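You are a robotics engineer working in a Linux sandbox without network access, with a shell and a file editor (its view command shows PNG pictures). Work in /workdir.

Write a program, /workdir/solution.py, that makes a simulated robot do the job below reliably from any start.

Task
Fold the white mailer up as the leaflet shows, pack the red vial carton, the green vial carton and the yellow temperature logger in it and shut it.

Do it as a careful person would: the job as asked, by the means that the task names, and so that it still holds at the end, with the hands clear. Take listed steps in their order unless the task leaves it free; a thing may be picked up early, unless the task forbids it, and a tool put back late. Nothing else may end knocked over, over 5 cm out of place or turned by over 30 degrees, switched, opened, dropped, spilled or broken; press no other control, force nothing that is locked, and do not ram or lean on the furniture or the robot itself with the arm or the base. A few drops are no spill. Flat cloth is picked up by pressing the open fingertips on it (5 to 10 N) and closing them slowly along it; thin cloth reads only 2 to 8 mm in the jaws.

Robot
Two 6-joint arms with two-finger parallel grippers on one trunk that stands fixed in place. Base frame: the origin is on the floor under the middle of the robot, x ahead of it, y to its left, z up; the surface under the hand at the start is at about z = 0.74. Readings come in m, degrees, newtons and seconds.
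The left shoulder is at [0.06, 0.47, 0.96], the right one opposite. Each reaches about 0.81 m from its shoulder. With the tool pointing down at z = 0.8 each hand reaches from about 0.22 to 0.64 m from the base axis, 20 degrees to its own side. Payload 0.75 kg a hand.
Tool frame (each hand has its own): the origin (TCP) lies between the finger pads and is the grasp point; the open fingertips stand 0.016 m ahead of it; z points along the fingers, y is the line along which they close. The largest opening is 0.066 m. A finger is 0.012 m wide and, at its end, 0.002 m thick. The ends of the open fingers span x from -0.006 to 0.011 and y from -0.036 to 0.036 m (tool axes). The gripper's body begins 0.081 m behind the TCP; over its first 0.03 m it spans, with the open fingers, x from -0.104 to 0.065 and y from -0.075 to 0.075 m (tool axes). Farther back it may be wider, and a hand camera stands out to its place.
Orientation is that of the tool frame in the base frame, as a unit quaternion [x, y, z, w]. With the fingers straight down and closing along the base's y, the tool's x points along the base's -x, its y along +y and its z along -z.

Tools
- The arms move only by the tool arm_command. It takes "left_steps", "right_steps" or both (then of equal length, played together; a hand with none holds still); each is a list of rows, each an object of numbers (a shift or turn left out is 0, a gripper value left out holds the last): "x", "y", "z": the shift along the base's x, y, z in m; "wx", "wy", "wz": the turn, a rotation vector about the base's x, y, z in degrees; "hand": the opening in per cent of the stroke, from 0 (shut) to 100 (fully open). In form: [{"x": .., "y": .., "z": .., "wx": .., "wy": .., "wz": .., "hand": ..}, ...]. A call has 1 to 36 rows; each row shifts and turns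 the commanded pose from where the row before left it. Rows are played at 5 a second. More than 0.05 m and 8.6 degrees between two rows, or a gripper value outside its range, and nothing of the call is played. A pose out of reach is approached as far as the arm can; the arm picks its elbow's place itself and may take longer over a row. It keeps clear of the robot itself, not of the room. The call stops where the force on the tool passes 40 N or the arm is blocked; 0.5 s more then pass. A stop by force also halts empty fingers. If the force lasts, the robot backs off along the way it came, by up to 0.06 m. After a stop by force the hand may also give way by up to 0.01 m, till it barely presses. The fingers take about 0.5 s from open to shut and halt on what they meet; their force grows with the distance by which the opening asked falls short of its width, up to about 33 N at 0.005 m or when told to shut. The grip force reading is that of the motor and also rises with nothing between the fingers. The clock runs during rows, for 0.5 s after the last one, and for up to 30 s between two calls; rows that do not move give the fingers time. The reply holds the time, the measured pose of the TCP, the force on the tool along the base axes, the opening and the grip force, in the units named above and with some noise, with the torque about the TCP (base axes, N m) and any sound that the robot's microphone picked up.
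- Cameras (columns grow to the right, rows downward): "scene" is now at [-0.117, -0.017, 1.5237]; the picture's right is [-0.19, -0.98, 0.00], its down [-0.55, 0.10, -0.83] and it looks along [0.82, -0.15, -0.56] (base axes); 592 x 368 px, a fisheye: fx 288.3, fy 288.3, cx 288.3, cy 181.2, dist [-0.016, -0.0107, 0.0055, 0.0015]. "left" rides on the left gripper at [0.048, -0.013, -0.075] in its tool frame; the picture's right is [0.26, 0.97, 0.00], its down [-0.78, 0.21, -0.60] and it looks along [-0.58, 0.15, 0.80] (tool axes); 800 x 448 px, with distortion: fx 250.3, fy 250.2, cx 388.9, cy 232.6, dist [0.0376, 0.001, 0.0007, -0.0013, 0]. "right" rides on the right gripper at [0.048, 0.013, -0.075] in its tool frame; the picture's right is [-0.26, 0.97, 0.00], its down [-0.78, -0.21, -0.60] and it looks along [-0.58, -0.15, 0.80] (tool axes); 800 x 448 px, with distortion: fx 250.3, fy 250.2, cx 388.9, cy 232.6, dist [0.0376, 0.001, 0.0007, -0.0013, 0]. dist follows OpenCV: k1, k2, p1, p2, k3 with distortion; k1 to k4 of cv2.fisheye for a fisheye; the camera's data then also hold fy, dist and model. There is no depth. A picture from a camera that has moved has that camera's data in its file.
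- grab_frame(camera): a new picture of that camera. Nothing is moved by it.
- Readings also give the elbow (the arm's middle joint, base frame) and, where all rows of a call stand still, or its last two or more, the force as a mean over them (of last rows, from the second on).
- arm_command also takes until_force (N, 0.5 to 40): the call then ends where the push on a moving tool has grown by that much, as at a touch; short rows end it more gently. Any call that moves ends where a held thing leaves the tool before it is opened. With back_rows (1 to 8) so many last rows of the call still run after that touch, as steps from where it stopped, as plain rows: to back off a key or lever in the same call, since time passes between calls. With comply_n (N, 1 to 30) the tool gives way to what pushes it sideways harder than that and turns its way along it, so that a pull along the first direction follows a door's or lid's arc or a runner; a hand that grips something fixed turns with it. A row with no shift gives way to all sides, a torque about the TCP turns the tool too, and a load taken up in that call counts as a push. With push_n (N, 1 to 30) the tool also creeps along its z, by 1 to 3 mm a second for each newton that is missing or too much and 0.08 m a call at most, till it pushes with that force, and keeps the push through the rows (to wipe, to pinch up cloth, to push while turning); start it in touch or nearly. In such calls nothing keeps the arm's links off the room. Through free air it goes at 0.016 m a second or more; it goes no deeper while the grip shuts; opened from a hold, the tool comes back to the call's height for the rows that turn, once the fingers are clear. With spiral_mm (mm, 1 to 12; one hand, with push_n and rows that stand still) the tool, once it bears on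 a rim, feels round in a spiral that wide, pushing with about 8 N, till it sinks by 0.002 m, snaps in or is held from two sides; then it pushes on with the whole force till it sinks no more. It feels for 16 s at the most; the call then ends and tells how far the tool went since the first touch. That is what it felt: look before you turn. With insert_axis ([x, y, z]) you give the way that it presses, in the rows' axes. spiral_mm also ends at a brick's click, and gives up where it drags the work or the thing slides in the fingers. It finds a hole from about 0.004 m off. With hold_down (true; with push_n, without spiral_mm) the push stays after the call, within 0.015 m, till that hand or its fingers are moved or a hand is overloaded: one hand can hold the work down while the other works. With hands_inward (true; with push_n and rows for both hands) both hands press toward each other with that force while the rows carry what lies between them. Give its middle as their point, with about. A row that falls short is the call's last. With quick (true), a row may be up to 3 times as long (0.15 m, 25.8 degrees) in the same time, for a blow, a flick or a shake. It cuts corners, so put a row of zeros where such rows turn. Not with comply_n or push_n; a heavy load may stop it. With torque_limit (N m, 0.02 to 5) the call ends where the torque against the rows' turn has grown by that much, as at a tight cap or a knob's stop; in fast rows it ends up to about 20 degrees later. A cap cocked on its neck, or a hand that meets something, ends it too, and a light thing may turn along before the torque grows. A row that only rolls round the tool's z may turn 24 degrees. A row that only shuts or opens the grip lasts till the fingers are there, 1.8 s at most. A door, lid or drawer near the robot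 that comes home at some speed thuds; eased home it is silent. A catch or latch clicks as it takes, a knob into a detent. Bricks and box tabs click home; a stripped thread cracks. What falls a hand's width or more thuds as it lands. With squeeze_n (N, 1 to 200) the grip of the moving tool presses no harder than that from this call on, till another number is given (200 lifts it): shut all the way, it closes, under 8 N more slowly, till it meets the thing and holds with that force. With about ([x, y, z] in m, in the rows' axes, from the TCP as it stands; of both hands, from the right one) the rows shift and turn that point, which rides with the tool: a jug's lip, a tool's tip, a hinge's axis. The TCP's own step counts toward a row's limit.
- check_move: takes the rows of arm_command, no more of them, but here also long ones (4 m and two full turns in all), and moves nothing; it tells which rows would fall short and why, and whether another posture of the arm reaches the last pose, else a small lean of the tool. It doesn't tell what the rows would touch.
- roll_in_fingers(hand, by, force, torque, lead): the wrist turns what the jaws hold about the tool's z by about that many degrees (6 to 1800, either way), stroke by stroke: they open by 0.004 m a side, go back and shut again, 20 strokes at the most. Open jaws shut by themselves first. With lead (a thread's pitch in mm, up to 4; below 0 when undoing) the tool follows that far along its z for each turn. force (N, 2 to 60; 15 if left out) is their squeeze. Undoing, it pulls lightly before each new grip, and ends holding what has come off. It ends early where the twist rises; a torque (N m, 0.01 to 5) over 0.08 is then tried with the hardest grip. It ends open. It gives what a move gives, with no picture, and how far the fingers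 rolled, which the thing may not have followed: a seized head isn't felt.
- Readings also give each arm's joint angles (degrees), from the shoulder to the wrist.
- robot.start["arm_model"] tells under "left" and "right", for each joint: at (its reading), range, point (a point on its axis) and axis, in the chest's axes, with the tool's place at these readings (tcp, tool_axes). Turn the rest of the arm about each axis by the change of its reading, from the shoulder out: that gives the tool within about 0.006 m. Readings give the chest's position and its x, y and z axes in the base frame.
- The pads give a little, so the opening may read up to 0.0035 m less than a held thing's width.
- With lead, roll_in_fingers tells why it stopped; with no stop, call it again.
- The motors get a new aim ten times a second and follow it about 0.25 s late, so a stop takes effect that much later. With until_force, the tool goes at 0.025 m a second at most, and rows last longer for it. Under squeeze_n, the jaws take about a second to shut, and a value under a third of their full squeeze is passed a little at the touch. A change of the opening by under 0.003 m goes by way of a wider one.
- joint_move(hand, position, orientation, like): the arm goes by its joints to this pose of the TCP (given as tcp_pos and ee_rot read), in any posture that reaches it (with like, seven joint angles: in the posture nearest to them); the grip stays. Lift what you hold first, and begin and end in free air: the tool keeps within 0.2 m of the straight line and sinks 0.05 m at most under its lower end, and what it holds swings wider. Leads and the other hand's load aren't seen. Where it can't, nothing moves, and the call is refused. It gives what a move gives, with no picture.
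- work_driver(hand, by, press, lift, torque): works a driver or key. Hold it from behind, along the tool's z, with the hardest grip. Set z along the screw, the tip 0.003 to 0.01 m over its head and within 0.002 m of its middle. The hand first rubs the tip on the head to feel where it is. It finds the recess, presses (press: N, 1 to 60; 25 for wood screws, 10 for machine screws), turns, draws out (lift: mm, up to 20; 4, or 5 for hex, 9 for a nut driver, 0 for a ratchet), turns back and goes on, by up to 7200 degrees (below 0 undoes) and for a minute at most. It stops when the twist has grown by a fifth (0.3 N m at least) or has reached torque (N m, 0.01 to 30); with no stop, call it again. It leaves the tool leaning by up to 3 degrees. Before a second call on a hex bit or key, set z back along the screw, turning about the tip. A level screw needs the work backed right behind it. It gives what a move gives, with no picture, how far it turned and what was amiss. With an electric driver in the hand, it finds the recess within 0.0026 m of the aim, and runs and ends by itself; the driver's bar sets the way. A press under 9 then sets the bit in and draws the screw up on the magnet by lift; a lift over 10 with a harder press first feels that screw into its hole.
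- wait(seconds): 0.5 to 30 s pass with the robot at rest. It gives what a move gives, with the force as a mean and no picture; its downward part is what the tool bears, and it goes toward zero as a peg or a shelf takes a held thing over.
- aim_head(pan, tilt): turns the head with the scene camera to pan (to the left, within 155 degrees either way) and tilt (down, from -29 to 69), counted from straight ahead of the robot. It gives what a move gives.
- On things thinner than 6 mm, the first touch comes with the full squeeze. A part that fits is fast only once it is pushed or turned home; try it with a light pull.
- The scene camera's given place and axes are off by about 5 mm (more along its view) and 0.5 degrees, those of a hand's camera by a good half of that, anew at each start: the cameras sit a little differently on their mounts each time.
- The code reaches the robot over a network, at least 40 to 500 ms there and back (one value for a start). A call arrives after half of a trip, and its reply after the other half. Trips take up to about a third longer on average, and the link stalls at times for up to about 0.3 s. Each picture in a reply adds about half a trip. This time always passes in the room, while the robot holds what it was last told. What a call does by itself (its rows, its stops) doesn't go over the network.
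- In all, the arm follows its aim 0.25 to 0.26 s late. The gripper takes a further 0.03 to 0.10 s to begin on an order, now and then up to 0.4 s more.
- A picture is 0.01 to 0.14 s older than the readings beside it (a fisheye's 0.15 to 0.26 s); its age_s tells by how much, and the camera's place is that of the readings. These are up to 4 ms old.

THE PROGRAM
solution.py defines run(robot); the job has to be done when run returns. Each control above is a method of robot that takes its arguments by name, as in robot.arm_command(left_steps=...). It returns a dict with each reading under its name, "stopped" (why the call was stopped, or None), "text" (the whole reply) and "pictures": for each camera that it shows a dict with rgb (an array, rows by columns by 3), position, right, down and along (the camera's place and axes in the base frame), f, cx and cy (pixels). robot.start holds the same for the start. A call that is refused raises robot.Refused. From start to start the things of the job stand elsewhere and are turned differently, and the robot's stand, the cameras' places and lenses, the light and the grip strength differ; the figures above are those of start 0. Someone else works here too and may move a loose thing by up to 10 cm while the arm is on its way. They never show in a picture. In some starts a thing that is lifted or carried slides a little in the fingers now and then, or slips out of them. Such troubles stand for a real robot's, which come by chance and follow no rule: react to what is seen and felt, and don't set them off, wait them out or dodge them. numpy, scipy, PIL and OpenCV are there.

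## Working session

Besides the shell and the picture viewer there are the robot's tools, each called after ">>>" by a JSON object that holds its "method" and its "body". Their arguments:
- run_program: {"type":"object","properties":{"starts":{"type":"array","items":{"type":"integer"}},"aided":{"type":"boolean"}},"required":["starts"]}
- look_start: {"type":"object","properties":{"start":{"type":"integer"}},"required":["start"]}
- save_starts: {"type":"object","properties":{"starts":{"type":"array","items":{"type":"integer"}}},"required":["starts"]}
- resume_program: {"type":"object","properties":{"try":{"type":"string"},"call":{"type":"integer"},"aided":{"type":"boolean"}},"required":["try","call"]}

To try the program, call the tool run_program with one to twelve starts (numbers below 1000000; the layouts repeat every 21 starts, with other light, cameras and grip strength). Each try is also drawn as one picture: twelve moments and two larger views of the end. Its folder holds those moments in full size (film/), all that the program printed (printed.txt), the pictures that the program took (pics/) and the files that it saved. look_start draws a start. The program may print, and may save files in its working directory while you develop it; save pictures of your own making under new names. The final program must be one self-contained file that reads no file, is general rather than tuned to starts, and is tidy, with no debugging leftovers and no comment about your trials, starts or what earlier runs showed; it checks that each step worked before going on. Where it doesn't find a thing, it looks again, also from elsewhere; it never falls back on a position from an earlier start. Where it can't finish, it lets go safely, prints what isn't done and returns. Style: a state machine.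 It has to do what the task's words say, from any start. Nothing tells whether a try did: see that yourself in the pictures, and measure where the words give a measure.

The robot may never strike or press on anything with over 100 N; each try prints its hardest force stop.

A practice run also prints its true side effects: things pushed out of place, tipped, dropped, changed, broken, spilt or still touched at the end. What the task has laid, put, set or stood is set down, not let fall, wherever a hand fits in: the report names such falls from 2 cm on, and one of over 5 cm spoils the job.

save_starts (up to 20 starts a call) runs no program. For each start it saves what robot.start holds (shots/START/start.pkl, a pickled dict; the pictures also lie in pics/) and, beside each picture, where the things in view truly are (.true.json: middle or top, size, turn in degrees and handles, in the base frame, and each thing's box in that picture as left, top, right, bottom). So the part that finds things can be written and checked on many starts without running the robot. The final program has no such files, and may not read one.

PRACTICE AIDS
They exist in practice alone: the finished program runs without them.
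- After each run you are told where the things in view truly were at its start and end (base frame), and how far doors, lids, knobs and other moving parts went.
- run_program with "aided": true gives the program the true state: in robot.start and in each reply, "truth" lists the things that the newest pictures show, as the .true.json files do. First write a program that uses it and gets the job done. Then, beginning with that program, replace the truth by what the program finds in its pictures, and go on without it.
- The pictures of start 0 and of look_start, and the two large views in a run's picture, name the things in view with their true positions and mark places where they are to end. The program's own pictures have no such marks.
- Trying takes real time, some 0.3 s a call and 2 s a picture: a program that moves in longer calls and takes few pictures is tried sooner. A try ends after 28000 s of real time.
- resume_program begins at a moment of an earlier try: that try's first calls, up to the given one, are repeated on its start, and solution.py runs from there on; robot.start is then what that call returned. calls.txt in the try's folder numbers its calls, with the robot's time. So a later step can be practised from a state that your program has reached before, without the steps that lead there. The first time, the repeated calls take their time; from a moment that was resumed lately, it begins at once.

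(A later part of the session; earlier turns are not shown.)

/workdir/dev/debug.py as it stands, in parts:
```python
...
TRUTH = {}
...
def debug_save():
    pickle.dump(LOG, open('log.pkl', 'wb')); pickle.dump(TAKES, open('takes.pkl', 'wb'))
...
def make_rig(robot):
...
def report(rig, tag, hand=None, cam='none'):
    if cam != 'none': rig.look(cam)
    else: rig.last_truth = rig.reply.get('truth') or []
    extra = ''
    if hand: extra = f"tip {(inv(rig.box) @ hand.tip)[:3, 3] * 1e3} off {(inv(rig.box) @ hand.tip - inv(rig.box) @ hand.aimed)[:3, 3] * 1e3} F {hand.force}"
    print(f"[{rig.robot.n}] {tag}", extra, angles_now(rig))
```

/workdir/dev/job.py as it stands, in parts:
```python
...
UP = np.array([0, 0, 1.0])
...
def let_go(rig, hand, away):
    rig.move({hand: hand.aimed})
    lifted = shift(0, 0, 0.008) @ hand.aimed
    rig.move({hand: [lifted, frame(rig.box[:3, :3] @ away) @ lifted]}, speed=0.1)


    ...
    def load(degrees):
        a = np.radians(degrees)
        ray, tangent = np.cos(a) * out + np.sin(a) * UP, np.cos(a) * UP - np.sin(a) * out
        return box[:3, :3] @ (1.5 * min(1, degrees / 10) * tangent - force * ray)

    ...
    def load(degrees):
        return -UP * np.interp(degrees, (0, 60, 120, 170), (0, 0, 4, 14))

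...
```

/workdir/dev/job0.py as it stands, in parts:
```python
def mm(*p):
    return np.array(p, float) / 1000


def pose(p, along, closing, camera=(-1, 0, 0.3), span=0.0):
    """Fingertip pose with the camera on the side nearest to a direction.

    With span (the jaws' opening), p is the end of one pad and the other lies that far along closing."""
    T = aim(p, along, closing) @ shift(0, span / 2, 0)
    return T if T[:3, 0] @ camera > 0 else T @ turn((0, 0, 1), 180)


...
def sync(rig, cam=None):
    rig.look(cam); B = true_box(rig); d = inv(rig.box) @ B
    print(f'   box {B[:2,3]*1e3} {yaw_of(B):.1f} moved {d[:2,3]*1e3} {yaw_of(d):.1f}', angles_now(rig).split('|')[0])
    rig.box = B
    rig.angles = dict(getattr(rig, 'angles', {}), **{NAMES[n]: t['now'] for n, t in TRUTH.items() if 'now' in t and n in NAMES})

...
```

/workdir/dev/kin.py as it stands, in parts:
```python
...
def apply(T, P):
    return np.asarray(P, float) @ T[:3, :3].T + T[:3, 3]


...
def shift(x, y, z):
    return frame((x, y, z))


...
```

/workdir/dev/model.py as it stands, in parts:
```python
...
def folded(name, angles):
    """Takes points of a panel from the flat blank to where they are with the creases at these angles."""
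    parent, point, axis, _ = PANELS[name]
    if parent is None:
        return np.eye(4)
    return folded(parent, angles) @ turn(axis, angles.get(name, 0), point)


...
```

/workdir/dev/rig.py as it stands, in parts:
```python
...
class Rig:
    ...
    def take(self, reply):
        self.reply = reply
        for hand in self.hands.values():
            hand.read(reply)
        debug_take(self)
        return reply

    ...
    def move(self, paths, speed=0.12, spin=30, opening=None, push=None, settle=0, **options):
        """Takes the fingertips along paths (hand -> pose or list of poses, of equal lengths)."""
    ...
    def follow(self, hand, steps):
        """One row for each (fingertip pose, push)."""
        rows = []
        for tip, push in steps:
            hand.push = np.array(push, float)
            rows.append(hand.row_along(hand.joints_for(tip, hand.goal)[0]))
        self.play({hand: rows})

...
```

```bash
cd /workdir; cat dev/job.py dev/e4.py
```

```text
# ---------------------------------------------------------------- handling the card

UP = np.array([0, 0, 1.0])


def hold(rig, hand, p, along, closing, camera, width=0.05, force=10):
    """Presses the card down with both fingertips."""
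    at = lambda z: rig.box @ pose(mm(*p, z), along, closing, camera)
    off = at(40) @ shift(0, 0, -0.05)
    rig.travel(hand, [off, at(40), at(5)], width)
    rig.move({hand: [at(40), at(5.5)]}, speed=0.08, settle=1)
    rig.move({hand: at(5)}, speed=0.001, push={hand: (0, 0, -force)})


def let_go(rig, hand, away):
    rig.move({hand: hand.aimed})
    lifted = shift(0, 0, 0.008) @ hand.aimed
    rig.move({hand: [lifted, frame(rig.box[:3, :3] @ away) @ lifted]}, speed=0.1)


def pop(rig, hand, hinge, out, length, lean=0.15, force=7, top=45, rows=2, camera=(-1, 0, 0), then=()):
    """Lifts a flat flap by the friction of one pad on its edge. hinge: a point of the crease; out: toward the edge."""
    box, out = rig.box, np.array(out, float)

    def at(degrees, r):
        a = np.radians(degrees)
        return box @ pose(hinge + r * (np.cos(a) * out + np.sin(a) * UP), -lean * out - UP, UP - out, camera, STROKE)

    def load(degrees):
        a = np.radians(degrees)
        ray, tangent = np.cos(a) * out + np.sin(a) * UP, np.cos(a) * UP - np.sin(a) * out
        return box[:3, :3] @ (1.5 * min(1, degrees / 10) * tangent - force * ray)

    above, end = shift(0, 0, 0.09) @ at(0, length + 0.02), at(top + 10, length - 0.01)
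    rig.travel(hand, [above, at(0, length), end] + [key[0] for key in then], STROKE)
    down = -1.5 * UP
    for turn_ in range(2):
        rig.move({hand: shift(0, 0, 0.012) @ at(0, length + 0.008)})
        rig.move({hand: at(0, length + 0.006)}, speed=0.04, settle=2)
        rig.follow(hand, [(at(0, length + 0.002), down), (at(0, length - 0.002), down),
                          (at(0, length - 0.002), load(0) / 2 + down), (at(0, length - 0.002), load(0))])
        steps = [(at(t * top, length - 0.002 - t * 0.003), load(t * top)) for t in np.arange(1, rows + 1) / rows]
        rig.follow(hand, steps + [(end, load(top) / 2), (end, (0, 0, 0))])
        report(rig, 'top', hand, hand)
        if then and turn_:
            return rig.stroke(hand, then, speed=0.06)
        rig.move({hand: at(25, length + 0.015)}, speed=0.07)
    rig.move({hand: above})


def hold_level(rig, hand, p, along, width=0.04, force=10, camera=UP):
    hold(rig, hand, p, along, cross(along, UP), camera, width, force)


def crease_wall(rig, wall, hand, helper):
    """Pinches the raised ear of the front or back wall, lays the wall over on the floor by it and stands it up."""
    s, f, box = hand.sign, 1 if wall == 'back' else -1, rig.box
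    along, u = unit((0, -s * 0.72, -0.69)), f * 103

    def at(degrees):
        panel = folded(wall, {wall: degrees})
        normal = unit(cross(panel[:3, 0], along))
        return box @ aim(apply(panel, mm(u, s * 90, 1.5)) + 0.009 * cross(panel[:3, 0], normal), along, normal)

    def under(v, z, width, u=f * 88):
        return box @ frame(mm(u, s * v, z) + width / 2 * unit((0, -s * 0.69, 0.72)), (inv(box) @ at(0))[:3, :3])

    arc = [at(a) for a in range(0, 181, 10)]
    entry = [under(190, 80, STROKE), under(158, 12, STROKE), under(150, 5, STROKE)]
    away = arc[9] @ shift(0, 0, -0.12)
    rig.travel(hand, entry + arc + arc[:8:-1] + [away], STROKE)
    rig.move({hand: entry[1:]}, speed=0.08, settle=1)
    rig.move({hand: [under(130, 5, STROKE), under(120, 12, STROKE)]}, speed=0.04)
    rig.move({hand: under(104, 4, 0.028, u)}, speed=0.02, opening={hand: 0.028})
    rig.move({hand: arc[0]}, speed=0.008, opening={hand: 0.006})
    rig.grip({hand: 0}); report(rig, f'pinched {hand.width} {np.degrees(hand.q)}', hand, hand)
    let_go(rig, helper, mm(0, -s * 60, 40))
    hold_level(rig, helper, (f * -10, -s * 150), (-0.3, s * 0.55, -0.78), width=0.03)

    def load(degrees):
        return -UP * np.interp(degrees, (0, 60, 120, 170), (0, 0, 4, 14))

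    for part in (range(6, 133, 6), (138, 144, 150, 155, 159, 159)):
        rig.follow(hand, [(at(a), load(a)) for a in part]); report(rig, f'{part[-1]} w {hand.width}', hand, None)
    rig.follow(hand, [(at(a), load(a) * max(0, a - 130) / 40) for a in range(150, 89, -6)])
    rig.grip({hand: 0.03})
    rig.move({hand: away})


def pop_ear(rig, wall, hand, helper):
    s, f = hand.sign, 1 if wall == 'back' else -1
    hold_level(rig, helper, (f * 82, -s * 35), (-0.2, s * 0.3, -1), width=0.03)
    pop(rig, hand, mm(f * 84, s * 90, 0.6), (0, s, 0), 0.049)


def ear_keys(box, wall, s, angle):
    """Keys for folding an ear: the outer finger stays outside the wall while the inner one goes round the crease."""
    f = 1 if wall == 'back' else -1
    panel = box @ folded(wall, {wall: angle})

    def key(v, inner, outer, h=42):
        p = mm(f * (54 + h), s * v, 1.5 + (inner + outer) / 2)
        return panel @ pose(p, (-f * 0.39, -s * 0.92, 0), UP, camera=(-f, 0, 0)), (inner - outer) / 1000, (0, 0, 0)

    return [key(200, -20, -20, 110), key(160, -20, -20, 50), key(122, -20, -20), key(120, 12, -12), key(106, 33, -12),
            key(86, 37, -12), key(68, 28, -12), key(66, 16, -8), key(66, 0, 0), key(66, 0, 0), key(70, 50, -2),
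            key(110, 50, -2, 55), key(160, 50, -10, 100)]


def fold_ear(rig, wall, hand, angle):
    keys = ear_keys(rig.box, wall, hand.sign, angle)
    rig.travel(hand, [key[0] for key in keys], 0)
    rig.stroke(hand, keys[1:3], speed=0.08)
    rig.stroke(hand, keys[3:7])
    rig.stroke(hand, keys[7:10])
    rig.stroke(hand, keys[10:], speed=0.07); report(rig, 'off', hand, hand)


def slide(rig, goal, v):
    """Presses both hands on the side flaps and slides the mailer to a goal."""
    both = list(rig.hands.values())

    def at(hand, box, z):
        return pose(apply(box, mm(0, hand.sign * v, z)), (-0.1, -0.3 * hand.sign, -1), (0, 1, 0))

    for hand in both:
        rig.travel(hand, [at(hand, rig.box, 80), at(hand, rig.box, 3), at(hand, goal, 3)], 0)
    rig.move({h: at(h, rig.box, 5) for h in both}, speed=0.07, settle=1)
    rig.move({h: at(h, rig.box, 4) for h in both}, speed=0.003, push={h: -4 * UP for h in both})
    push = {h: 3 * unit((at(h, goal, 0) - at(h, rig.box, 0))[:3, 3] + 1e-6) - 4 * UP for h in both}
    rig.move({h: at(h, goal, 4) for h in both}, speed=0.04, push=push)
    rig.move({h: shift(0, 0, 0.003) @ h.tip for h in both})
    rig.move({h: at(h, goal, 80) for h in both}, speed=0.1)
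    rig.box = goal


def side_key(box, s, v, z, lean, width, toward=0.0, push=(0, 0, 0)):
    """The outer fingertip at (v, z), the hand leaning outward."""
    c, n = np.cos(np.radians(lean)), np.sin(np.radians(lean))
    return (box @ pose(mm(-16, s * v, z), (toward, -s * n, -c), (0, -s * c, n), span=width / 1000), width / 1000,
            box[:3, :3] @ push)


LIFT = [(180, 35, 15, 66), (160, 55, 22, 60), (130, 78, 28, 45), (99, 86, 28, 45), (130, 100, 28, 45), (175, 130, 28, 45)]
ROLL = [(260, 70, 52, 0), (232, 25, 52, 0), (185, 28, 52, 0), (160, 52, 50, 0), (128, 75, 45, 0), (97, 82, 42, 0), (99, 68, 42, 26), (99, 55, 40, 60),
        (99, 48, 24, 60, 0.05), (97, 38, 12, 55, 0.25), (96, 28, 7, 40, 0.35), (96, 26, 4, 24, 0.36), (95, 26, 0, 10, 0.36)]


def roll_side(rig, hand):
    s = hand.sign
    lift, roll = ([side_key(rig.box, s, *key) for key in keys] for keys in (LIFT, ROLL))
    roll[-1] = (roll[-2][0], 0, (0, 0, 0))
    pop(rig, hand, mm(0, s * 163.1, 0.6), (0, s, 0), 0.061, force=8, then=lift)
    sync(rig, hand)
    checkpoint(rig, 'lifted')
    roll_over(rig, hand)


def roll_over(rig, hand):
    roll = [side_key(rig.box, hand.sign, *key) for key in ROLL]
    rig.travel(hand, [key[0] for key in roll], 0)
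    for part in (roll[1:6], roll[6:8], roll[8:9]):
        rig.stroke(hand, part); report(rig, f'roll {hand.width}', hand, hand)


def roll_home(rig, hand):
    roll = [side_key(rig.box, hand.sign, *key) for key in ROLL]
    for part in (roll[9:10], roll[10:11], roll[11:12], roll[12:13]):
        rig.stroke(hand, part, speed=0.025); report(rig, f'roll {hand.width}', hand, hand)


def ear_keys_down(box, s, last=92):
    def key(angle, force=0, above=0, out=0):
        u, _, z = apply(folded('back', {'back': angle}) @ turn((1, 0, 0), 90, mm(0, 90, 1.5)), mm(106.8, 126, 1.5))
        tip = pose((0, s * (76 + out) / 1000, z + (2.3 + above) / 1000), (0, -s * 0.92, -0.39), (1, 0, 0), camera=-UP)
        return box @ tip, 2 * (u - 0.0066), -force * UP

    return [key(74, 0, 45, 45), key(74, 0, 25), key(74, 0, 4), key(74, 1), key(82, 9), key(last, 18, -4)]


def stand_walls(rig, hand):
    """Presses on both ears of one side and draws them together, which stands the front and back walls upright."""
    keys = ear_keys_down(rig.box, hand.sign)
    rig.travel(hand, [k[0] for k in keys], keys[0][1])
    rig.move({hand: [keys[1][0], keys[2][0]]}, speed=0.06, settle=1)
    rig.stroke(hand, keys[3:], speed=0.015); report(rig, f'stood {hand.width}', hand, hand)
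    rig.settle([hand]); report(rig, f'stood {hand.width}', hand, hand)
def run(robot):
  try:
    rig,_=make_rig(robot); L,R=rig.left,rig.right
    wall,f,s,box,hand,helper='front',-1,1,rig.box,L,R
    rig.angles[wall] = 147
    let_go(rig, helper, mm(0, -s * 20, 90)); sync(rig); box=rig.box
    top = lambda a, up=0: box @ pose(apply(folded(wall, {wall: a}), mm(f * 110, -s * 20, -up)), (0, s * 0.15, -1), (0, 1, 0), camera=(1, 0, 0))
    rig.travel(helper, [shift(0, 0, 0.06) @ top(147), top(147), top(175)], 0.02)
    rig.move({helper: top(147, 5)}, speed=0.06)
    rig.follow(helper, [(top(148), -4 * UP),(top(150), -10 * UP)]); report(rig, f'press', helper, None)
    rig.move({hand: hand.tip}); rig.grip({hand:0.02}); rig.move({hand: hand.aimed@shift(0,0,-0.1)}); report(rig, f'off', helper, hand)
    checkpoint(rig,'taken')
    for a, force in ((153, 14), (157, 17), (161, 20), (165, 22), (168, 24), (170, 26)):
        rig.follow(helper, [(top(a), -force * UP)] * 2); report(rig, f'press {a}', helper, hand)
    rig.follow(helper, [(top(a), -(a-120)/5 * UP) for a in (165,155,145,135,125)])
    let_go(rig, helper, mm(40, 0, 90)); sync(rig,hand)
  finally: debug_save()
```

```bash
cd /workdir; cat dev/kin.py dev/view.py dev/calib.py; cat tools/build.py; cat runs/047_start0/printed.txt; ls runs | tail -5
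```

```text
import re

import numpy as np
import cv2
from scipy.ndimage import gaussian_filter, map_coordinates
from scipy.spatial import cKDTree
from scipy.spatial.transform import Rotation

SIDES = ('left', 'right')
JOINTS = [0, 1, 3, 4, 5, 6]          # the readings list a fixed joint too


# ---------------------------------------------------------------- geometry

def unit(v):
    v = np.asarray(v, float)
    return v / np.linalg.norm(v)


def cross(a, b):
    return np.array([a[1] * b[2] - a[2] * b[1], a[2] * b[0] - a[0] * b[2], a[0] * b[1] - a[1] * b[0]])


def rotm(w):
    """Rotation matrix of a rotation vector in radians."""
    return cv2.Rodrigues(np.asarray(w, float).reshape(3, 1))[0]


def rotv(R):
    return Rotation.from_matrix(R[:3, :3]).as_rotvec()


def frame(p=(0, 0, 0), R=None):
    T = np.eye(4)
    T[:3, 3] = p
    if R is not None:
        T[:3, :3] = R
    return T


def inv(T):
    return frame(-T[:3, :3].T @ T[:3, 3], T[:3, :3].T)


def apply(T, P):
    return np.asarray(P, float) @ T[:3, :3].T + T[:3, 3]


def turn(axis, degrees, point=(0, 0, 0)):
    """The motion that turns about an axis through a point."""
    R = rotm(unit(axis) * np.radians(degrees))
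    return frame(point - R @ np.asarray(point, float), R)


def shift(x, y, z):
    return frame((x, y, z))


def blend(A, B, t):
    R = rotm(t * rotv(B[:3, :3] @ A[:3, :3].T)) @ A[:3, :3]
    return frame(A[:3, 3] + t * (B[:3, 3] - A[:3, 3]), R)


def gap(A, B):
    """Distance (m) and angle (degrees) between two poses."""
    return np.linalg.norm(A[:3, 3] - B[:3, 3]), np.degrees(np.linalg.norm(rotv(A[:3, :3] @ B[:3, :3].T)))


class Chain:
    """Kinematics of one arm, from the model that the robot reports."""

    def __init__(self, model, chest):
        self.at = np.radians(np.array(model['at'])[JOINTS])
        self.limits = np.radians(np.array(model['range'])[JOINTS])
        self.points = apply(chest, np.array(model['point'])[JOINTS])
        self.axes = np.array([chest[:3, :3] @ unit(model['axis'][j]) for j in JOINTS])
        self.tool = chest @ frame(model['tcp'], Rotation.from_matrix(np.array(model['tool_axes']).T).as_matrix())

    def links(self, q):
        """Tool pose, and a point on each joint's axis with that axis."""
        R, t, points, axes = np.eye(3), np.zeros(3), [], []
        for p, a, d in zip(self.points, self.axes, q - self.at):
            points.append(R @ p + t)
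            axes.append(R @ a)
            R = R @ rotm(a * d)
            t = points[-1] - R @ p
        return frame(t, R) @ self.tool, np.array(points), np.array(axes)

    def fk(self, q):
        return self.links(q)[0]

    def jacobian(self, q):
        T, points, axes = self.links(q)
        return T, np.vstack([np.cross(axes, T[:3, 3] - points).T, axes.T])

    def ik(self, target, q):
        """Joint angles nearest to q for a tool pose, and what is left of the error (m)."""
        scale = np.array([1, 1, 1, 0.2, 0.2, 0.2])
        for _ in range(60):
            T, J = self.jacobian(q)
            e = np.r_[target[:3, 3] - T[:3, 3], rotv(target[:3, :3] @ T[:3, :3].T)] * scale
            if np.linalg.norm(e) < 2e-5:
                break
            J = J * scale[:, None]
            d = np.linalg.solve(J.T @ J + (1e-6 + 0.01 * e @ e) * np.eye(6), J.T @ e)
            q = np.clip(q + d / max(1, np.abs(d).max() / 0.4), *self.limits.T)
        return q, np.linalg.norm(e)


# ---------------------------------------------------------------- pictures

class View:
    """One picture with its lens and the camera pose that the robot reported."""

    def __init__(self, pic):
        self.rgb = np.asarray(pic['rgb'])
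        self.height, self.width = self.rgb.shape[:2]
        axes = np.array([pic['right'], pic['down'], pic['along']], float).T
        self.reported = frame(pic['position'], Rotation.from_matrix(axes).as_matrix())
        self.pose = self.reported
        self.focal = np.array([pic['f'], pic.get('fy', pic['f'])], float)
        self.centre = np.array([pic['cx'], pic['cy']], float)
        self.dist = np.r_[pic.get('dist', []), np.zeros(5)][:5]
        self.fisheye = pic.get('model') == 'fisheye'
        self.pale = gaussian_filter(self.rgb.min(2).astype(np.float32), 0.7)
        self.bright = gaussian_filter(self.rgb.max(2).astype(np.float32), 0.7)

    def pixels(self, X):
        """Pixels of points given in the camera's frame."""
        z = np.maximum(X[..., 2], 1e-3)
        x, y, k = X[..., 0] / z, X[..., 1] / z, self.dist
        r2 = x * x + y * y
        if self.fisheye:
            r = np.sqrt(r2) + 1e-12
            t = np.arctan(r)
            s = t * (1 + k[0] * t ** 2 + k[1] * t ** 4 + k[2] * t ** 6 + k[3] * t ** 8) / r
            xd, yd = x * s, y * s
        else:
            r2 = np.minimum(r2, 20)
            s = 1 + k[0] * r2 + k[1] * r2 ** 2 + k[4] * r2 ** 3
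            xd = x * s + 2 * k[2] * x * y + k[3] * (r2 + 2 * x * x)
            yd = y * s + k[2] * (r2 + 2 * y * y) + 2 * k[3] * x * y
        return np.stack([xd, yd], -1) * self.focal + self.centre

    def project(self, P):
        return self.pixels(apply(inv(self.pose), P))

    def inside(self, px, margin=3):
        return ((px[..., 0] > margin) & (px[..., 0] < self.width - 1 - margin)
                & (px[..., 1] > margin) & (px[..., 1] < self.height - 1 - margin))

    def rays(self, px):
        """Base-frame directions of pixels."""
        px = np.asarray(px, float).reshape(-1, 1, 2)
        K = np.array([[self.focal[0], 0, self.centre[0]], [0, self.focal[1], self.centre[1]], [0, 0, 1]])
        if self.fisheye:
            xy = cv2.fisheye.undistortPoints(px, K, self.dist[:4].copy())
        else:
            xy = cv2.undistortPoints(px, K, self.dist)
        return np.c_[xy.reshape(-1, 2), np.ones(len(px))] @ self.pose[:3, :3].T

    def on_plane(self, px, z):
        d = self.rays(px)
        return self.pose[:3, 3] + d * ((z - self.pose[2, 3]) / np.minimum(d[:, 2], -1e-3))[:, None]

    def sample(self, image, px):
        return map_coordinates(image, [px[..., 1], px[..., 0]], order=1, mode='nearest')

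    def normals(self, X, tangent, outward):
        """Pixels of edge points (camera frame) and the edges' outward normals in the picture."""
        px = self.pixels(X)
        t = self.pixels(X + 1e-3 * tangent) - px
        n = np.c_[t[:, 1], -t[:, 0]] / (np.linalg.norm(t, axis=1)[:, None] + 1e-9)
        side = ((self.pixels(X + 1e-3 * outward) - px) * n).sum(1)
        return px, n * np.where(side < 0, -1, 1)[:, None]

    def find_steps(self, image, px, n, reach, least, floor=None):
        """Along each normal, the strongest fall of the image (not to below floor): offsets, and which were found."""
        s = np.arange(-reach - 2, reach + 2.1, 0.5)
        line = self.sample(image, px[:, None] + n[:, None] * s[None, :, None])
        fall = line[:, :-4] - line[:, 4:]
        if floor is not None:
            fall = np.where(np.c_[line[:, 8:], np.repeat(line[:, -1:], 4, 1)] > floor, fall, 0)
        k = np.clip(np.argmax(fall, 1), 1, fall.shape[1] - 2)
        i = np.arange(len(k))
        bend = fall[i, k - 1] - 2 * fall[i, k] + fall[i, k + 1]
        fine = 0.25 * (fall[i, k - 1] - fall[i, k + 1]) / np.where(bend < -1e-6, bend, -1e9)
        offset = s[2:-2][k] + np.clip(fine, -0.5, 0.5)
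        return offset, (fall[i, k] > least) & (np.abs(offset) < reach) & self.inside(px)


def sample_edges(segments, spacing):
    """Points, tangents and outward normals along (start, end, outward) segments."""
    P, T, N = [], [], []
    for a, b, out in segments:
        a, b = np.asarray(a, float), np.asarray(b, float)
        n = max(1, int(np.linalg.norm(b - a) / spacing))
        for t in (np.arange(n) + 0.5) / n:
            P.append(a + t * (b - a))
            T.append(unit(b - a))
            N.append(out)
    return np.array(P), np.array(T), np.array(N, float)


def nudged(T, d):
    """A pose shifted by d[:3] and turned by d[3:] about its own origin, along the outer axes."""
    return frame(T[:3, 3] + d[:3], rotm(d[3:]) @ T[:3, :3])


def fit_camera(view, pose, edges, image, reaches, sigma, least, floor=None):
    """Camera pose (in the edges' frame) that lays the model's edges on the picture's.

    Returns the pose, its information matrix, and the number of edge points that agree."""
    P, T, N = edges
    start, prior = pose, np.diag(1 / np.repeat(sigma, 3) ** 2)
    for reach in reaches:
        R = pose[:3, :3]
        X = apply(inv(pose), P)
        px, n = view.normals(X, T @ R, N @ R)
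        offset, ok = view.find_steps(image, px, n, reach, least, floor)
        ok &= X[:, 2] > 0.02
        goal, n, Q = (px + n * offset[:, None])[ok], n[ok], P[ok]

        def misses(camera):
            return ((view.pixels(apply(inv(camera), Q)) - goal) * n).sum(1)

        for _ in range(4):
            r = misses(pose)
            J = np.stack([(misses(nudged(pose, d)) - r) / 1e-5 for d in np.eye(6) * 1e-5], 1)
            scale = 0.2 * reach + 0.1
            w = 1 / (scale ** 2 + r ** 2)
            info = J.T @ (J * w[:, None])
            away = np.r_[pose[:3, 3] - start[:3, 3], rotv(pose @ inv(start))]
            pose = nudged(pose, -np.linalg.solve(info + prior, J.T @ (w * r) + prior @ away))
    return pose, info, int((np.abs(misses(pose)) < 0.8).sum())


def finger_edges(width, shape=None):
    """The outline of both fingertips as the hand's own camera sees it, in the tool frame."""
    far0, far1, near0, near1, pad, back, rise = FINGER if shape is None else shape
    segments = []
    for s in (-1, 1):
        y = width / 2
        segments += [((far0, s * (y + rise), 0.015), (far1, s * (y + pad), -0.012), (-1, 0, 0)),
                     ((near0, s * (y + rise + 0.002), 0.015), (near1, s * (y + back), -0.012), (1, s, 0))]
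        segments += [((far0 + 0.002, s * (y + rise), 0.016), (near0 - 0.002, s * (y + rise), 0.016), (0, 0, 1))] * 3
    return sample_edges(segments, 0.0015)


FINGER = (-0.0018, -0.0111, 0.0085, 0.0144, 0.0026, 0.0124, 0.0002)


def fit_mount(view, mount, width, shape=None):
    """Where the camera sits on its hand, from the fingertips in its picture."""
    edges = P, T, N = finger_edges(width, shape)
    dark = -np.log(view.bright + 10)
    steps = np.arange(-0.009, 0.0091, 0.001)
    trials = np.stack(np.meshgrid(steps, steps, steps[::2]), -1).reshape(-1, 3)
    R = mount[:3, :3]
    X = apply(inv(mount), P)
    n = view.normals(X, T @ R, N @ R)[1]
    px = view.pixels(X[None] - trials[:, None])
    score = np.clip(view.sample(dark, px - 2 * n) - view.sample(dark, px + 2 * n), -0.3, 0.5).mean(1)
    guess = mount @ frame(trials[np.argmax(score)])
    image = -np.minimum(view.bright, 140)
    return fit_camera(view, guess, edges, image, (5, 3, 2), (0.005, np.radians(0.02)), 4)


# ---------------------------------------------------------------- calibration on the flat blank

def sight_blank(view, box, wide=True):
    """Fits the flat blank in a hand's picture. Returns the camera's pose in its frame and the fit's weight."""
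    floor = 0.55 * np.median(view.pale[view.pale > 45])
    reaches = (30, 20, 12, 8, 5, 3, 3) if wide else (10, 6, 4, 3, 3)
    pose, info, count = fit_camera(view, inv(box) @ view.pose, BLANK_EDGES, view.pale, reaches,
                                   (0.006, np.radians(1.5)), 14, min(floor, 48))
    return (pose, info) if count > 90 else None


def calibrate(hands, sightings, box):
    """Finds the arms' errors and the blank's place that agree best with all sightings."""
    from_x = lambda x: shift(0, 0, x[3]) @ box @ shift(x[0], x[1], 0) @ turn((0, 0, 1), np.degrees(x[2]))
    size = len(ERROR_SIGMA)
    play = np.diag(np.r_[[0.0007] * 3, [np.radians(0.15)] * 3] ** 2)
    weights = [np.linalg.cholesky(np.linalg.inv(4 * np.linalg.inv(info) + play)).T for _, _, info in sightings]

    def residuals(x):
        errors = {hand: x[4 + size * i:4 + size * (i + 1)] for i, hand in enumerate(hands)}
        out = [x[:4] / (0.05, 0.05, 0.2, 0.002)] + [e / ERROR_SIGMA for e in errors.values()]
        for (view, pose, _), weight in zip(sightings, weights):
            model = inv(from_x(x)) @ view.hand.camera(view.q, errors[view.hand])
            out.append(weight @ np.r_[model[:3, 3] - pose[:3, 3], rotv(model @ inv(pose))])
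        return np.concatenate(out)

    x = np.r_[np.zeros(4), np.concatenate([hand.error for hand in hands])]
    for _ in range(3):
        r = residuals(x)
        J = np.stack([(residuals(x + d) - r) / 1e-5 for d in np.eye(len(x)) * 1e-5], 1)
        w = 1 / np.sqrt(1 + (r / 3) ** 2)
        x = x - np.linalg.lstsq(J * w[:, None], r * w, rcond=None)[0]
    for i, hand in enumerate(hands):
        hand.error = x[4 + size * i:4 + size * (i + 1)]
    return from_x(x), float(np.sqrt(np.mean(residuals(x) ** 2)))
import sys,base64,os
os.chdir('/workdir')
# build.py exp [ckpt file]
src=''.join(open(f'dev/{f}.py').read()+'\n' for f in open('dev/parts.txt').read().split()+['debug']+sys.argv[1].split(','))
if len(sys.argv)>2:
    src=src.replace('RESUME = None','RESUME = %r'%base64.b64encode(open(sys.argv[2],'rb').read()).decode())
open('solution.py','w').write(src); compile(src,'s','exec')
   box [348.9 -34.9] -11.3 moved [4.6 3.3] 0.4 Lfront ear=-45 Louter=4 Lback ear=-10 Rwing=15 front=152 Rfront ear=-40 Rback ear=-11 
[125] press tip [ -9.3 -21.3  26.6] off [-3.1 -1.3 -4.2] F [-3.6 -1.9 18.1] Lfront ear=-43 front=153 Lback ear=-11 back=80 Rfront ear=-47 | box 351 -34 0 -10 t0
[129] off tip [ -8.  -21.7  23.9] off [-1.7 -1.7 -6.9] F [-1.3 -0.4 12.8] front=156 back=79 Rfront ear=-58 Lfront ear=-58 Rback ear=-11 | box 352 -34 0 -10 t0
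CHECKPOINT taken 129 t 174.2
[131] press 153 tip [ -6.8 -22.1  20.6] off [-2.  -2.1 -7.6] F [-0.8  2.3 16.1] front=160 back=79 Rfront ear=-67 Lfront ear=-67 Rback ear=-11 | box 352 -35 0 -10 t0
[133] press 157 tip [ -6.  -22.4  18.4] off [-3.  -2.4 -6.4] F [-1.   2.1 22.3] front=162 back=79 Rfront ear=-76 Lfront ear=-75 Rback ear=-11 | box 351 -35 0 -10 t0
[135] press 161 tip [ -5.8 -22.2  17.6] off [-4.3 -2.2 -3.5] F [-7.6 -6.3 29. ] front=163 back=79 Rfront ear=-78 Lfront ear=-78 Rback ear=-11 | box 351 -35 0 -10 t0
[137] press 165 tip [ -5.7 -22.2  17.1] off [-5.4 -2.2 -0.4] F [-11.4 -11.7  36.6] front=164 back=79 Rfront ear=-79 Lfront ear=-79 Rback ear=-11 | box 352 -35 0 -10 t0
<138> stopped in row 2 (right hand): the force on the tool passed its limit at 40 N (the readings are from after the stop); the commanded pose is now the measured one
Traceback (most recent call last):
  File "solution.py", line 1172, in run
    rig.follow(helper, [(top(a), -force * UP)] * 2); report(rig, f'press {a}', helper, hand)
    ~~~~~~~~~~^^^^^^^^^^^^^^^^^^^^^^^^^^^^^^^^^^^^^
  File "solution.py", line 689, in follow
    self.play({hand: rows})
    ~~~~~~~~~^^^^^^^^^^^^^^
  File "solution.py", line 642, in play
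    raise Trouble(f'the arm was stopped ({why})')
<run_path>.Trouble: the arm was stopped (stopped in row 2 (right hand): the force on the tool passed its limit at 40 N (the readings are from after the stop); the commanded pose is now the measured one)
043_start0
044_start0
045_start0
046_start0
047_start0
```

```bash
cd /workdir; cat tools/common.py tools/geo.py tools/t6.py tools/t7.py tools/t8.py tools/mont.py tools/takes.py; ls start0/pics; cat dev/e5.py
```

```text
import sys,pickle,json,os
for f in open('/workdir/dev/parts.txt').read().split(): exec(compile(open(f'/workdir/dev/{f}.py').read(),f,'exec'))
np.set_printoptions(suppress=True,precision=2,linewidth=200)
# offline geometry checks: exec after common.py
from scipy.spatial import cKDTree, ConvexHull
ST=pickle.load(open('/workdir/shots/0/start.pkl','rb'))
def _box(x,y,z): return np.array([(a,b,c) for a in x for b in y for c in z],float)
SECT=[(.016,.002,-.002,.0085),(-.005,.010,-.009,.013),(-.022,.018,-.015,.017),(-.045,.026,-.025,.022),(-.078,.028,-.03,.025)]
def gripper_parts(side,w):
    P={}
    for s in(-1,1):
        for i,(a,b) in enumerate(zip(SECT,SECT[1:])):
            P[f'f{"+" if s>0 else "-"}{i}']=np.array([(x,s*(w/2+t),z) for z,T,x0,x1 in(a,b) for x in(x0,x1) for t in(0,T)])
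    o=-.013 if side=='left' else .013
    P['rail']=_box((-.035,.02),(-.075,.075),(-.078,-.11)); P['cam']=_box((.03,.065),(o-.025,o+.025),(-.075,-.105))
    P['dummy']=np.r_[_box((-.06,-.104),(-.025,.025),(-.09,)),_box((-.04,-.11),(-.025,.025),(-.15,))]
    P['wrist']=_box((-.03,.03),(-.035,.035),(-.11,-.22))
    return P
def _surf(V,d=0.003):
    H=ConvexHull(V,qhull_options='QJ'); out=[]
    for t in H.simplices:
        a,b,c=V[t]; n=int(max(np.linalg.norm(b-a),np.linalg.norm(c-a),np.linalg.norm(c-b))/d)+1
        i,j=np.meshgrid(np.arange(n+1),np.arange(n+1)); k=i+j<=n
        out.append(a+np.outer(i[k]/n,b-a)+np.outer(j[k]/n,c-a))
    out=np.vstack(out); return out[np.unique(np.round(out/d*1.5),axis=0,return_index=True)[1]]
_C={}
def cloud(side,w):
    k=(side,round(w,3))
    if k not in _C: _C[k]={n:_surf(V,0.0015 if n[-1]=='0' else 0.004) for n,V in gripper_parts(side,w).items()}
    return _C[k]
def panel_dist(P,name,angles,B):
    X=apply(inv(B@folded(name,angles)),P); poly=PANELS[name][3]
    a=poly; b=np.roll(poly,-1,0); e=b-a
    t=np.clip(((X[:,None,:2]-a)*e).sum(2)/(e*e).sum(1),0,1); d=np.linalg.norm(X[:,None,:2]-a-t[...,None]*e,axis=2).min(1)
    cr=e[:,0]*(X[:,None,1]-a[:,1])-e[:,1]*(X[:,None,0]-a[:,0]); ins=(cr>=0).all(1)|(cr<=0).all(1)
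    h=np.abs(X[:,2]-CARD/2)-CARD/2
    return np.where(ins,np.where(h<0.0008,-np.maximum(d,1e-4),h),np.hypot(d,np.maximum(h,0))).min()
class Geo:
    def __init__(s,B):
        s.B=B; s.h={k:Hand(k,ST) for k in SIDES}; s.q={k:s.h[k].q for k in SIDES}; s.frames=[]; s.state={}
    def check(s,tag,poses,angles,near=0.004,draw=True,quiet=False):
        """poses: side -> (tip pose in box frame, width)"""
        s.state.update(poses); out=[tag]; allp={}; solids=[]
        for k,(T,w) in s.state.items():
            T=s.B@T; q,miss=s.h[k].joints_for(T,s.q[k]); s.q[k]=q; tool=T@inv(TIP)
            C={n:apply(tool,V) for n,V in cloud(k,w).items()}
            _,pts,_=s.h[k].chain.links(q)
            arm=pts[2]+np.outer(np.linspace(0,1,40),pts[4]-pts[2])
            allp[k]=np.vstack(list(C.values())); solids+=[(apply(tool,V),(70,70,150) if k=='left' else (70,130,70)) for V in gripper_parts(k,w).values()]
            if k not in poses: continue
            body=np.vstack([v for n,v in C.items() if n[0]!='f']); A=allp[k]; low=A[(A[:,2]>0.79)&(A[:,2]<0.92)]
            m=f"{k[0].upper()} q{np.degrees(q).round().astype(int)}"
            if miss>0.001: m+=f' MISS {miss*1e3:.0f}'
            if body[:,2].min()<TABLE+0.02: m+=f' bodyz {(body[:,2].min()-TABLE)*1e3:.0f}'
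            if A[:,2].min()<TABLE-0.0005: m+=f' TABLE {(A[:,2].min()-TABLE)*1e3:.0f}'
            if len(low) and low[:,0].min()<0.19: m+=f' deck {low[:,0].min()*1e3:.0f}'
            if ((arm[:,2]<0.94)&(arm[:,0]<0.21)).any(): m+=' ARMDECK'
            for p in PANELS:
                if panel_dist(A[::7],p,angles,s.B)>0.02: continue
                hits={n:panel_dist(V,p,angles,s.B) for n,V in C.items()}; hits={n:d for n,d in hits.items() if d<near}
                if hits: n=min(hits,key=hits.get); m+=f" [{p}:{n} {hits[n]*1e3:.0f}]"
            out.append(m)
        if len(allp)==2:
            d=cKDTree(allp['left']).query(allp['right'][::2])[0].min()
            if d<0.04: out.append(f'HANDS {d*1e3:.0f}')
        if not quiet: print(' '.join(out))
        if draw: s.frames.append((tag,solids,dict(angles)))
    def draw(s,views=((0,10),(90,10),(30,50)),cols=2,size=(300,230),sel=None):
        ims=[]
        for tag,solids,angles in (s.frames if sel is None else [s.frames[i] for i in sel]):
            row=[]
            for az,el in views:
                az,el=np.radians([az,el]); f=np.array([np.cos(az)*np.cos(el),np.sin(az)*np.cos(el),-np.sin(el)]); r=unit(cross(f,(0,0,1))); u=cross(r,f)
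                W,H=size; im=np.full((H,W,3),110,np.uint8); zb=np.full((H,W),9.); c=s.B[:3,3]+(0.01,0,0.07); k=W/0.5; tris=[]
                for p in PANELS:
                    V=apply(s.B@folded(p,angles),np.c_[PANELS[p][3],np.full(len(PANELS[p][3]),CARD/2)]); tris.append((V,(235,240,240),True))
                for V,col in solids:
                    for t in ConvexHull(V,qhull_options='QJ').simplices: tris.append((V[t],col,False))
                yy,xx=np.mgrid[:H,:W]
                for V,col,line in tris:
                    X=np.c_[W/2+k*(V-c)@r,H/2-k*(V-c)@u,(V-c)@f]; m=np.zeros((H,W),np.uint8); cv2.fillPoly(m,[np.round(X[:,:2]).astype(np.int32)],1)
                    if line: cv2.polylines(m,[np.round(X[:,:2]).astype(np.int32)],True,2)
                    i=m>0; co=np.linalg.lstsq(np.c_[X[:,:2],np.ones(len(X))],X[:,2],rcond=None)[0]
                    z=np.clip(co[0]*xx[i]+co[1]*yy[i]+co[2],X[:,2].min(),X[:,2].max()); ok=z<zb[i]+(0.001 if line else 0)
                    n=cross(V[1]-V[0],V[2]-V[0]); n=n/(np.linalg.norm(n)+1e-12); sh=0.6+0.4*abs(n@unit((.3,.5,.8)))
                    I,J=yy[i][ok],xx[i][ok]; zb[I,J]=z[ok]; im[I,J]=np.where((m[I,J]==2)[:,None],30,np.array(col)*sh)
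                row.append(im)
            row=np.hstack(row); cv2.putText(row,tag,(3,14),0,0.5,(0,255,255),1); ims.append(row)
        while len(ims)%cols: ims.append(ims[0]*0)
        cv2.imwrite('/workdir/v/a.png',np.vstack([np.hstack(ims[i:i+cols]) for i in range(0,len(ims),cols)]))
def mm(*p): return np.array(p,float)/1000
exec(open('/workdir/tools/common.py').read()); exec(open('/workdir/tools/geo.py').read()); exec(open('/workdir/dev/job0.py').read()); exec(open('/workdir/dev/job.py').read())
B=on_table(0.35,-0.04,-10)
def chk(side,T,w,ang={},tag='',other=None,B=B,near=0.004):
    g=Geo(B); T=T if isinstance(T,list) else [T]; w=w if isinstance(w,list) else [w]*len(T); ang=ang if isinstance(ang,list) else [ang]*len(T)
    try: g.q[side]=g.h[side].posture_for([B@t for t in T])
    except Trouble: print(tag,'unreachable'); return
    if other: g.state.update(other); g.q[list(other)[0]]=g.h[list(other)[0]].posture_for([B@list(other.values())[0][0]])
    for t,x,a in zip(T,w,ang): g.check(tag,{side:(t,x)},a,near=near)
    return g
exec(open('/workdir/tools/t6.py').read())
B=on_table(0.39,-0.037,0)
for side,s,o in(('right',-1,'left'),):
  A={'back':90,'front':90,**{f'{a} {b} ear':90 for a in SIDES for b in('front','back')}}
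  K=ear_keys_down(np.eye(4),-s)
  for k in K: print(k[0][:3,3]*1e3,k[0][:3,2],k[1])
  W=side_key(np.eye(4),s,*ROLL[8])
  chk(o,[k[0] for k in K],[k[1] for k in K],[dict(A,front=a,back=a) for a in (74,74,74,74,82,89)],'hold',B=B,other={side:W[:2]})
exec(open('/workdir/tools/t6.py').read())
import io,time
class U(pickle.Unpickler):
    def persistent_load(s,n): return None if n=='ROBOT' else globals()[n]
def load(p): return U(open(p,'rb')).load()[1]
import cv2,numpy as np,glob,sys,os
# usage: mont.py rundir pattern/list cols scale
d=sys.argv[1]; sel=sys.argv[2]; cols=int(sys.argv[3]); sc=float(sys.argv[4])
f=sorted(glob.glob(d+'/pics/*.png'))
f=[n for n in f if not os.path.basename(n).startswith('000')]
if sel!='all':
    if sel in('left','right','scene'): f=[n for n in f if sel in os.path.basename(n)]
    else: f=[f[i] for i in eval(sel)]
W,H=int(800*sc),int(448*sc); a=[]
for n in f:
    im=cv2.imread(n)
    if 'scene' in n: im=im[120:300,140:460]
    else: im=im[::-1,::-1]
    im=cv2.resize(im,(W,H),interpolation=cv2.INTER_AREA if im.shape[1]>W else cv2.INTER_CUBIC)
    cv2.putText(im,os.path.basename(n)[:-4],(3,14),0,0.5,(0,255,255),1); a.append(im)
while len(a)%cols: a.append(a[0]*0)
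cv2.imwrite('v/a.png',np.vstack([np.hstack(a[i:i+cols]) for i in range(0,len(a),cols)]))
exec(open('/workdir/tools/common.py').read())
np.set_printoptions(suppress=True,precision=1,linewidth=200)
st=pickle.load(open('/workdir/shots/0/start.pkl','rb')); H={s:Hand(s,st) for s in SIDES}
import glob
d=glob.glob(f'/workdir/runs/{sys.argv[1]}*')[0]; D=pickle.load(open(d+'/takes.pkl','rb'))
if len(sys.argv)>2:
  for n,r in D:
    if int(sys.argv[3])<=n<=int(sys.argv[4]):
        c,q,F,M,aimed,tip,push=r[sys.argv[2]]; h=H[sys.argv[2]]; qc=h.chain.ik(c,q)[0]
        print(n,'tip',(tip[:3,3]-(0,0,.74))*1e3,'off',(tip-aimed)[:3,3]*1e3,'push',push,'F',F,'dq',np.degrees(qc-q),'q',np.degrees(q).round())
else:
  for s in SIDES:
    X=[];Y=[];h=H[s]
    for n,r in D:
        c,q,F,M,aimed,tip,push=r[s]; T,J=h.chain.jacobian(q); X.append(h.chain.ik(c,q)[0]-q); Y.append(-J.T@np.r_[F,M])
    X=np.array(X);Y=np.array(Y)
    for j in range(6):
        A=np.c_[X[:,j],np.ones(len(X))]; k=np.linalg.lstsq(A,Y[:,j],rcond=None)[0]; print(s,j,k,np.std(Y[:,j]-A@k).round(2),np.std(Y[:,j]).round(2))
000_left.json
000_left.png
000_right.json
000_right.png
000_scene.json
000_scene.png
def run(robot):
  try:
    rig,_=make_rig(robot); R=rig.right; out=[]; rng=np.random.default_rng(1)
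    def rec(): out.append((R.goal+R.lead,R.q,R.force,np.array(rig.reply['right_ft_torque'])))
    rig.grip({R:0}); rig.move({R:R.aimed@shift(0,0,-0.01)}); print((R.tip-R.aimed)[:3,3]*1e3)
    for p,along in (((0.48,-0.27),(0.4,0.3,-1)),((0.30,-0.32),(0,0,-1))):
        f=lambda z: aim((*p,z),along,(0,1,0))
        rig.move({R:[f(0.85),f(0.76)]}); rec(); rig.move({R:f(0.739)},speed=0.03); rec(); print(R.tip[:3,3]*1e3)
        q=R.q.copy()
        base=np.array([0,0.016,0.005,0,0,0])
        for i in range(22):
            lead=base+np.radians(rng.uniform(-1,1,6)*[0.4,0.6,0.4,0.6,0.6,0.6])
            if rig.play({R:[R.row_to(q,lead),{'x':0},{'x':0},{'x':0}]}): break
            rec()
        rig.move({R:f(0.85)}); print((R.tip-R.aimed)[:3,3]*1e3)
    f=lambda z: aim((0.24,-0.32,z),(0.2,0.4,-1),(0,1,0))
    for z in (0.85,0.8,0.76,0.745,0.85):
        rig.move({R:f(z)}); print(z,(R.tip-R.aimed)[:3,3]*1e3,np.degrees(R.q),np.degrees(R.goal))
  finally: pickle.dump(out,open('log.pkl','wb'))
```

View /workdir/start0/pics/000_scene.png

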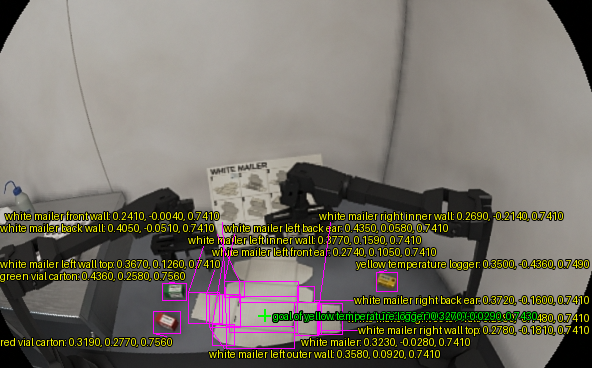

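```bash
cd /workdir; ls runs/047_start0 runs/047_start0/* | head -50; ls v pics | head -30; python3 - <<'E'
import json
d=json.load(open('shots/0/pics/000_scene.true.json'))
print(json.dumps(d)[:3500])
E
```

```text
runs/047_start0/calls.txt
runs/047_start0/ck_taken.pkl
runs/047_start0/film.png
runs/047_start0/log.pkl
runs/047_start0/printed.txt
runs/047_start0/solution.py
runs/047_start0/takes.pkl

runs/047_start0:
calls.txt
ck_taken.pkl
film
film.png
log.pkl
pics
printed.txt
solution.py
takes.pkl

runs/047_start0/film:
00_0s.png
01_20s.png
02_33s.png
03_52s.png
04_70s.png
05_88s.png
06_102s.png
07_120s.png
08_142s.png
09_158s.png
10_170s.png
11_181s.png

runs/047_start0/pics:
140_scene.json
140_scene.png
143_scene.json
143_scene.png
151_scene.json
151_scene.png
155_left.json
155_left.png
157_left.json
157_left.png
159_left.json
159_left.png
161_left.json
161_left.png
163_left.json
163_left.png
pics:

v:
a.png
scenes0.png
scenes1.png
{"time_s": 0.0, "things": [{"name": "white mailer", "centre": [0.323, -0.028, 0.741], "size": [0.186, 0.108, 0.003], "yaw": -106.0, "tilt": 0, "foot_top_z": [0.74, 0.743], "box": [229, 296, 297, 332]}, {"name": "red vial carton", "centre": [0.319, 0.277, 0.756], "size": [0.064, 0.032, 0.032], "yaw": -115.0, "tilt": 0, "foot_top_z": [0.74, 0.772], "box": [153, 311, 180, 333]}, {"name": "white mailer inside", "top": [0.327, -0.029, 0.743], "size": [0.142, 0.081], "yaw": -106.0}, {"name": "green vial carton", "centre": [0.436, 0.258, 0.756], "size": [0.064, 0.032, 0.032], "yaw": -93.0, "tilt": 0, "foot_top_z": [0.74, 0.772], "box": [162, 283, 186, 300]}, {"name": "yellow temperature logger", "centre": [0.35, -0.436, 0.749], "size": [0.06, 0.036, 0.018], "yaw": -130.0, "tilt": 0, "foot_top_z": [0.74, 0.758], "box": [376, 272, 397, 291]}, {"name":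 "white mailer left wall top", "centre": [0.367, 0.126, 0.741], "moves": "turns", "axis": [0.96, -0.28, 0.0], "pivot": [0.366, 0.123, 0.741], "now": 0.0, "shut_open": [90.0, 0.0], "box": [206, 294, 222, 323]}, {"name": "white mailer left outer wall", "centre": [0.358, 0.092, 0.741], "moves": "turns", "axis": [0.96, -0.28, 0.0], "pivot": [0.349, 0.062, 0.741], "now": -0.0, "shut_open": [90.0, 0.0], "box": [209, 294, 240, 327]}, {"name": "white mailer left front ear", "centre": [0.274, 0.105, 0.741], "handles": [[0.283, 0.122, 0.741]], "moves": "turns", "axis": [0.96, -0.28, 0.0], "pivot": [0.265, 0.083, 0.741], "now": -0.0, "shut_open": [90.0, 0.0], "box": [212, 324, 234, 345]}, {"name": "white mailer left inner wall", "centre": [0.377, 0.159, 0.741], "handles": [[0.384, 0.181, 0.741]], "moves": "turns", "axis": [0.96, -0.28, 0.0], "pivot": [0.368, 0.129, 0.741], "now": 0.0, "shut_open": [90.0, 0.0], "box": [188, 292, 219, 323]}, {"name": "white mailer right back ear", "centre": [0.372, -0.16, 0.741], "handles": [[0.363, -0.177, 0.741]], "moves": "turns", "axis": [-0.96, 0.28, 0.0], "pivot": [0.381, -0.138, 0.741], "now": 0.0, "shut_open": [90.0, 0.0], "box": [297, 286, 314, 302]}, {"name": "white mailer right outer wall", "centre": [0.288, -0.148, 0.741], "moves": "turns", "axis": [-0.96, 0.28, 0.0], "pivot": [0.297, -0.117, 0.741], "now": -0.0, "shut_open": [90.0, 0.0], "box": [294, 302, 318, 335]}, {"name": "white mailer right wall top", "centre": [0.278, -0.181, 0.741], "moves": "turns", "axis": [-0.96, 0.28, 0.0], "pivot": [0.279, -0.178, 0.741], "now": 0.0, "shut_open": [90.0, 0.0], "box": [317, 304, 321, 334]}, {"name": "white mailer left back ear", "centre": [0.435, 0.058, 0.741], "handles": [[0.437, 0.077, 0.741]], "moves": "turns", "axis": [0.96, -0.28, 0.0], "pivot":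 [0.431, 0.035, 0.741], "now": 0.0, "shut_open": [90.0, 0.0], "box": [224, 281, 244, 297]}, {"name": "white mailer right inner wall", "centre": [0.269, -0.214, 0.741], "handles": [[0.262, -0.236, 0.741]], "moves": "turns", "axis": [-0.96, 0.28, 0.0], "pivot": [0.277, -0.184, 0.741], "now": 0.0, "shut_open": [90.0, 0.0], "box": [319, 303, 342, 334]}, {"name": "white mailer back wall", "centre": [0.405, -0.051, 0.741], "moves": "turns", "axis": [-0.28, -0.96, 0.0], "pivot": [0.375, -0.043, 0.741], "now": -0.0, "shut_open": [90.0, 0.0], "box": [239, 281, 298, 302]}, {"name": "white mailer front wall", "centre": [0.241, -0.004, 0.741], "moves": "turns", "axis": [0.28, 0.96, 0.0], "pivot": [0.271, -0.012, 0.741], "now": 0.0, "shut_open": [90.0, 0.0], "box": [226, 326, 294, 348]}]}
```

```bash
cd /workdir; cat > dev/e4.py <<'E'
def run(robot):
  try:
    rig,_=make_rig(robot); L,R=rig.left,rig.right
    wall,f,s,box,hand,helper='front',-1,1,rig.box,L,R
    top = lambda a, up=0: box @ pose(apply(folded(wall, {wall: a}), mm(f * 110, -s * 20, -up)), (0, s * 0.15, -1), (0, 1, 0), camera=(1, 0, 0))
    for rep in range(3):
        for a, force in ((153, 14), (157, 17), (161, 20)):
            rig.follow(helper, [(top(a), -force * UP)] * 2)
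        report(rig, f'press {a}', helper, hand)
        if rep==2: rig.take(rig.robot.wait(seconds=20)); report(rig, f'waited', helper, hand)
        rig.follow(helper, [(top(a), -max(0,a-135)/3 * UP) for a in (160,150,140,130,120,110)])
        rig.move({helper: shift(0,0,0.03)@top(110)}); report(rig,'free',helper,hand)
        rig.take(rig.robot.wait(seconds=2)); report(rig, f'waited', helper, hand)
        break
    let_go(rig, helper, mm(0, 0, 90)); sync(rig,hand); print({n:t['now'] for n,t in TRUTH.items() if 'now' in t})
  finally: debug_save()
E
python3 tools/build.py job0,job,e4 runs/047_start0/ck_taken.pkl
```

```text
(no output)
```

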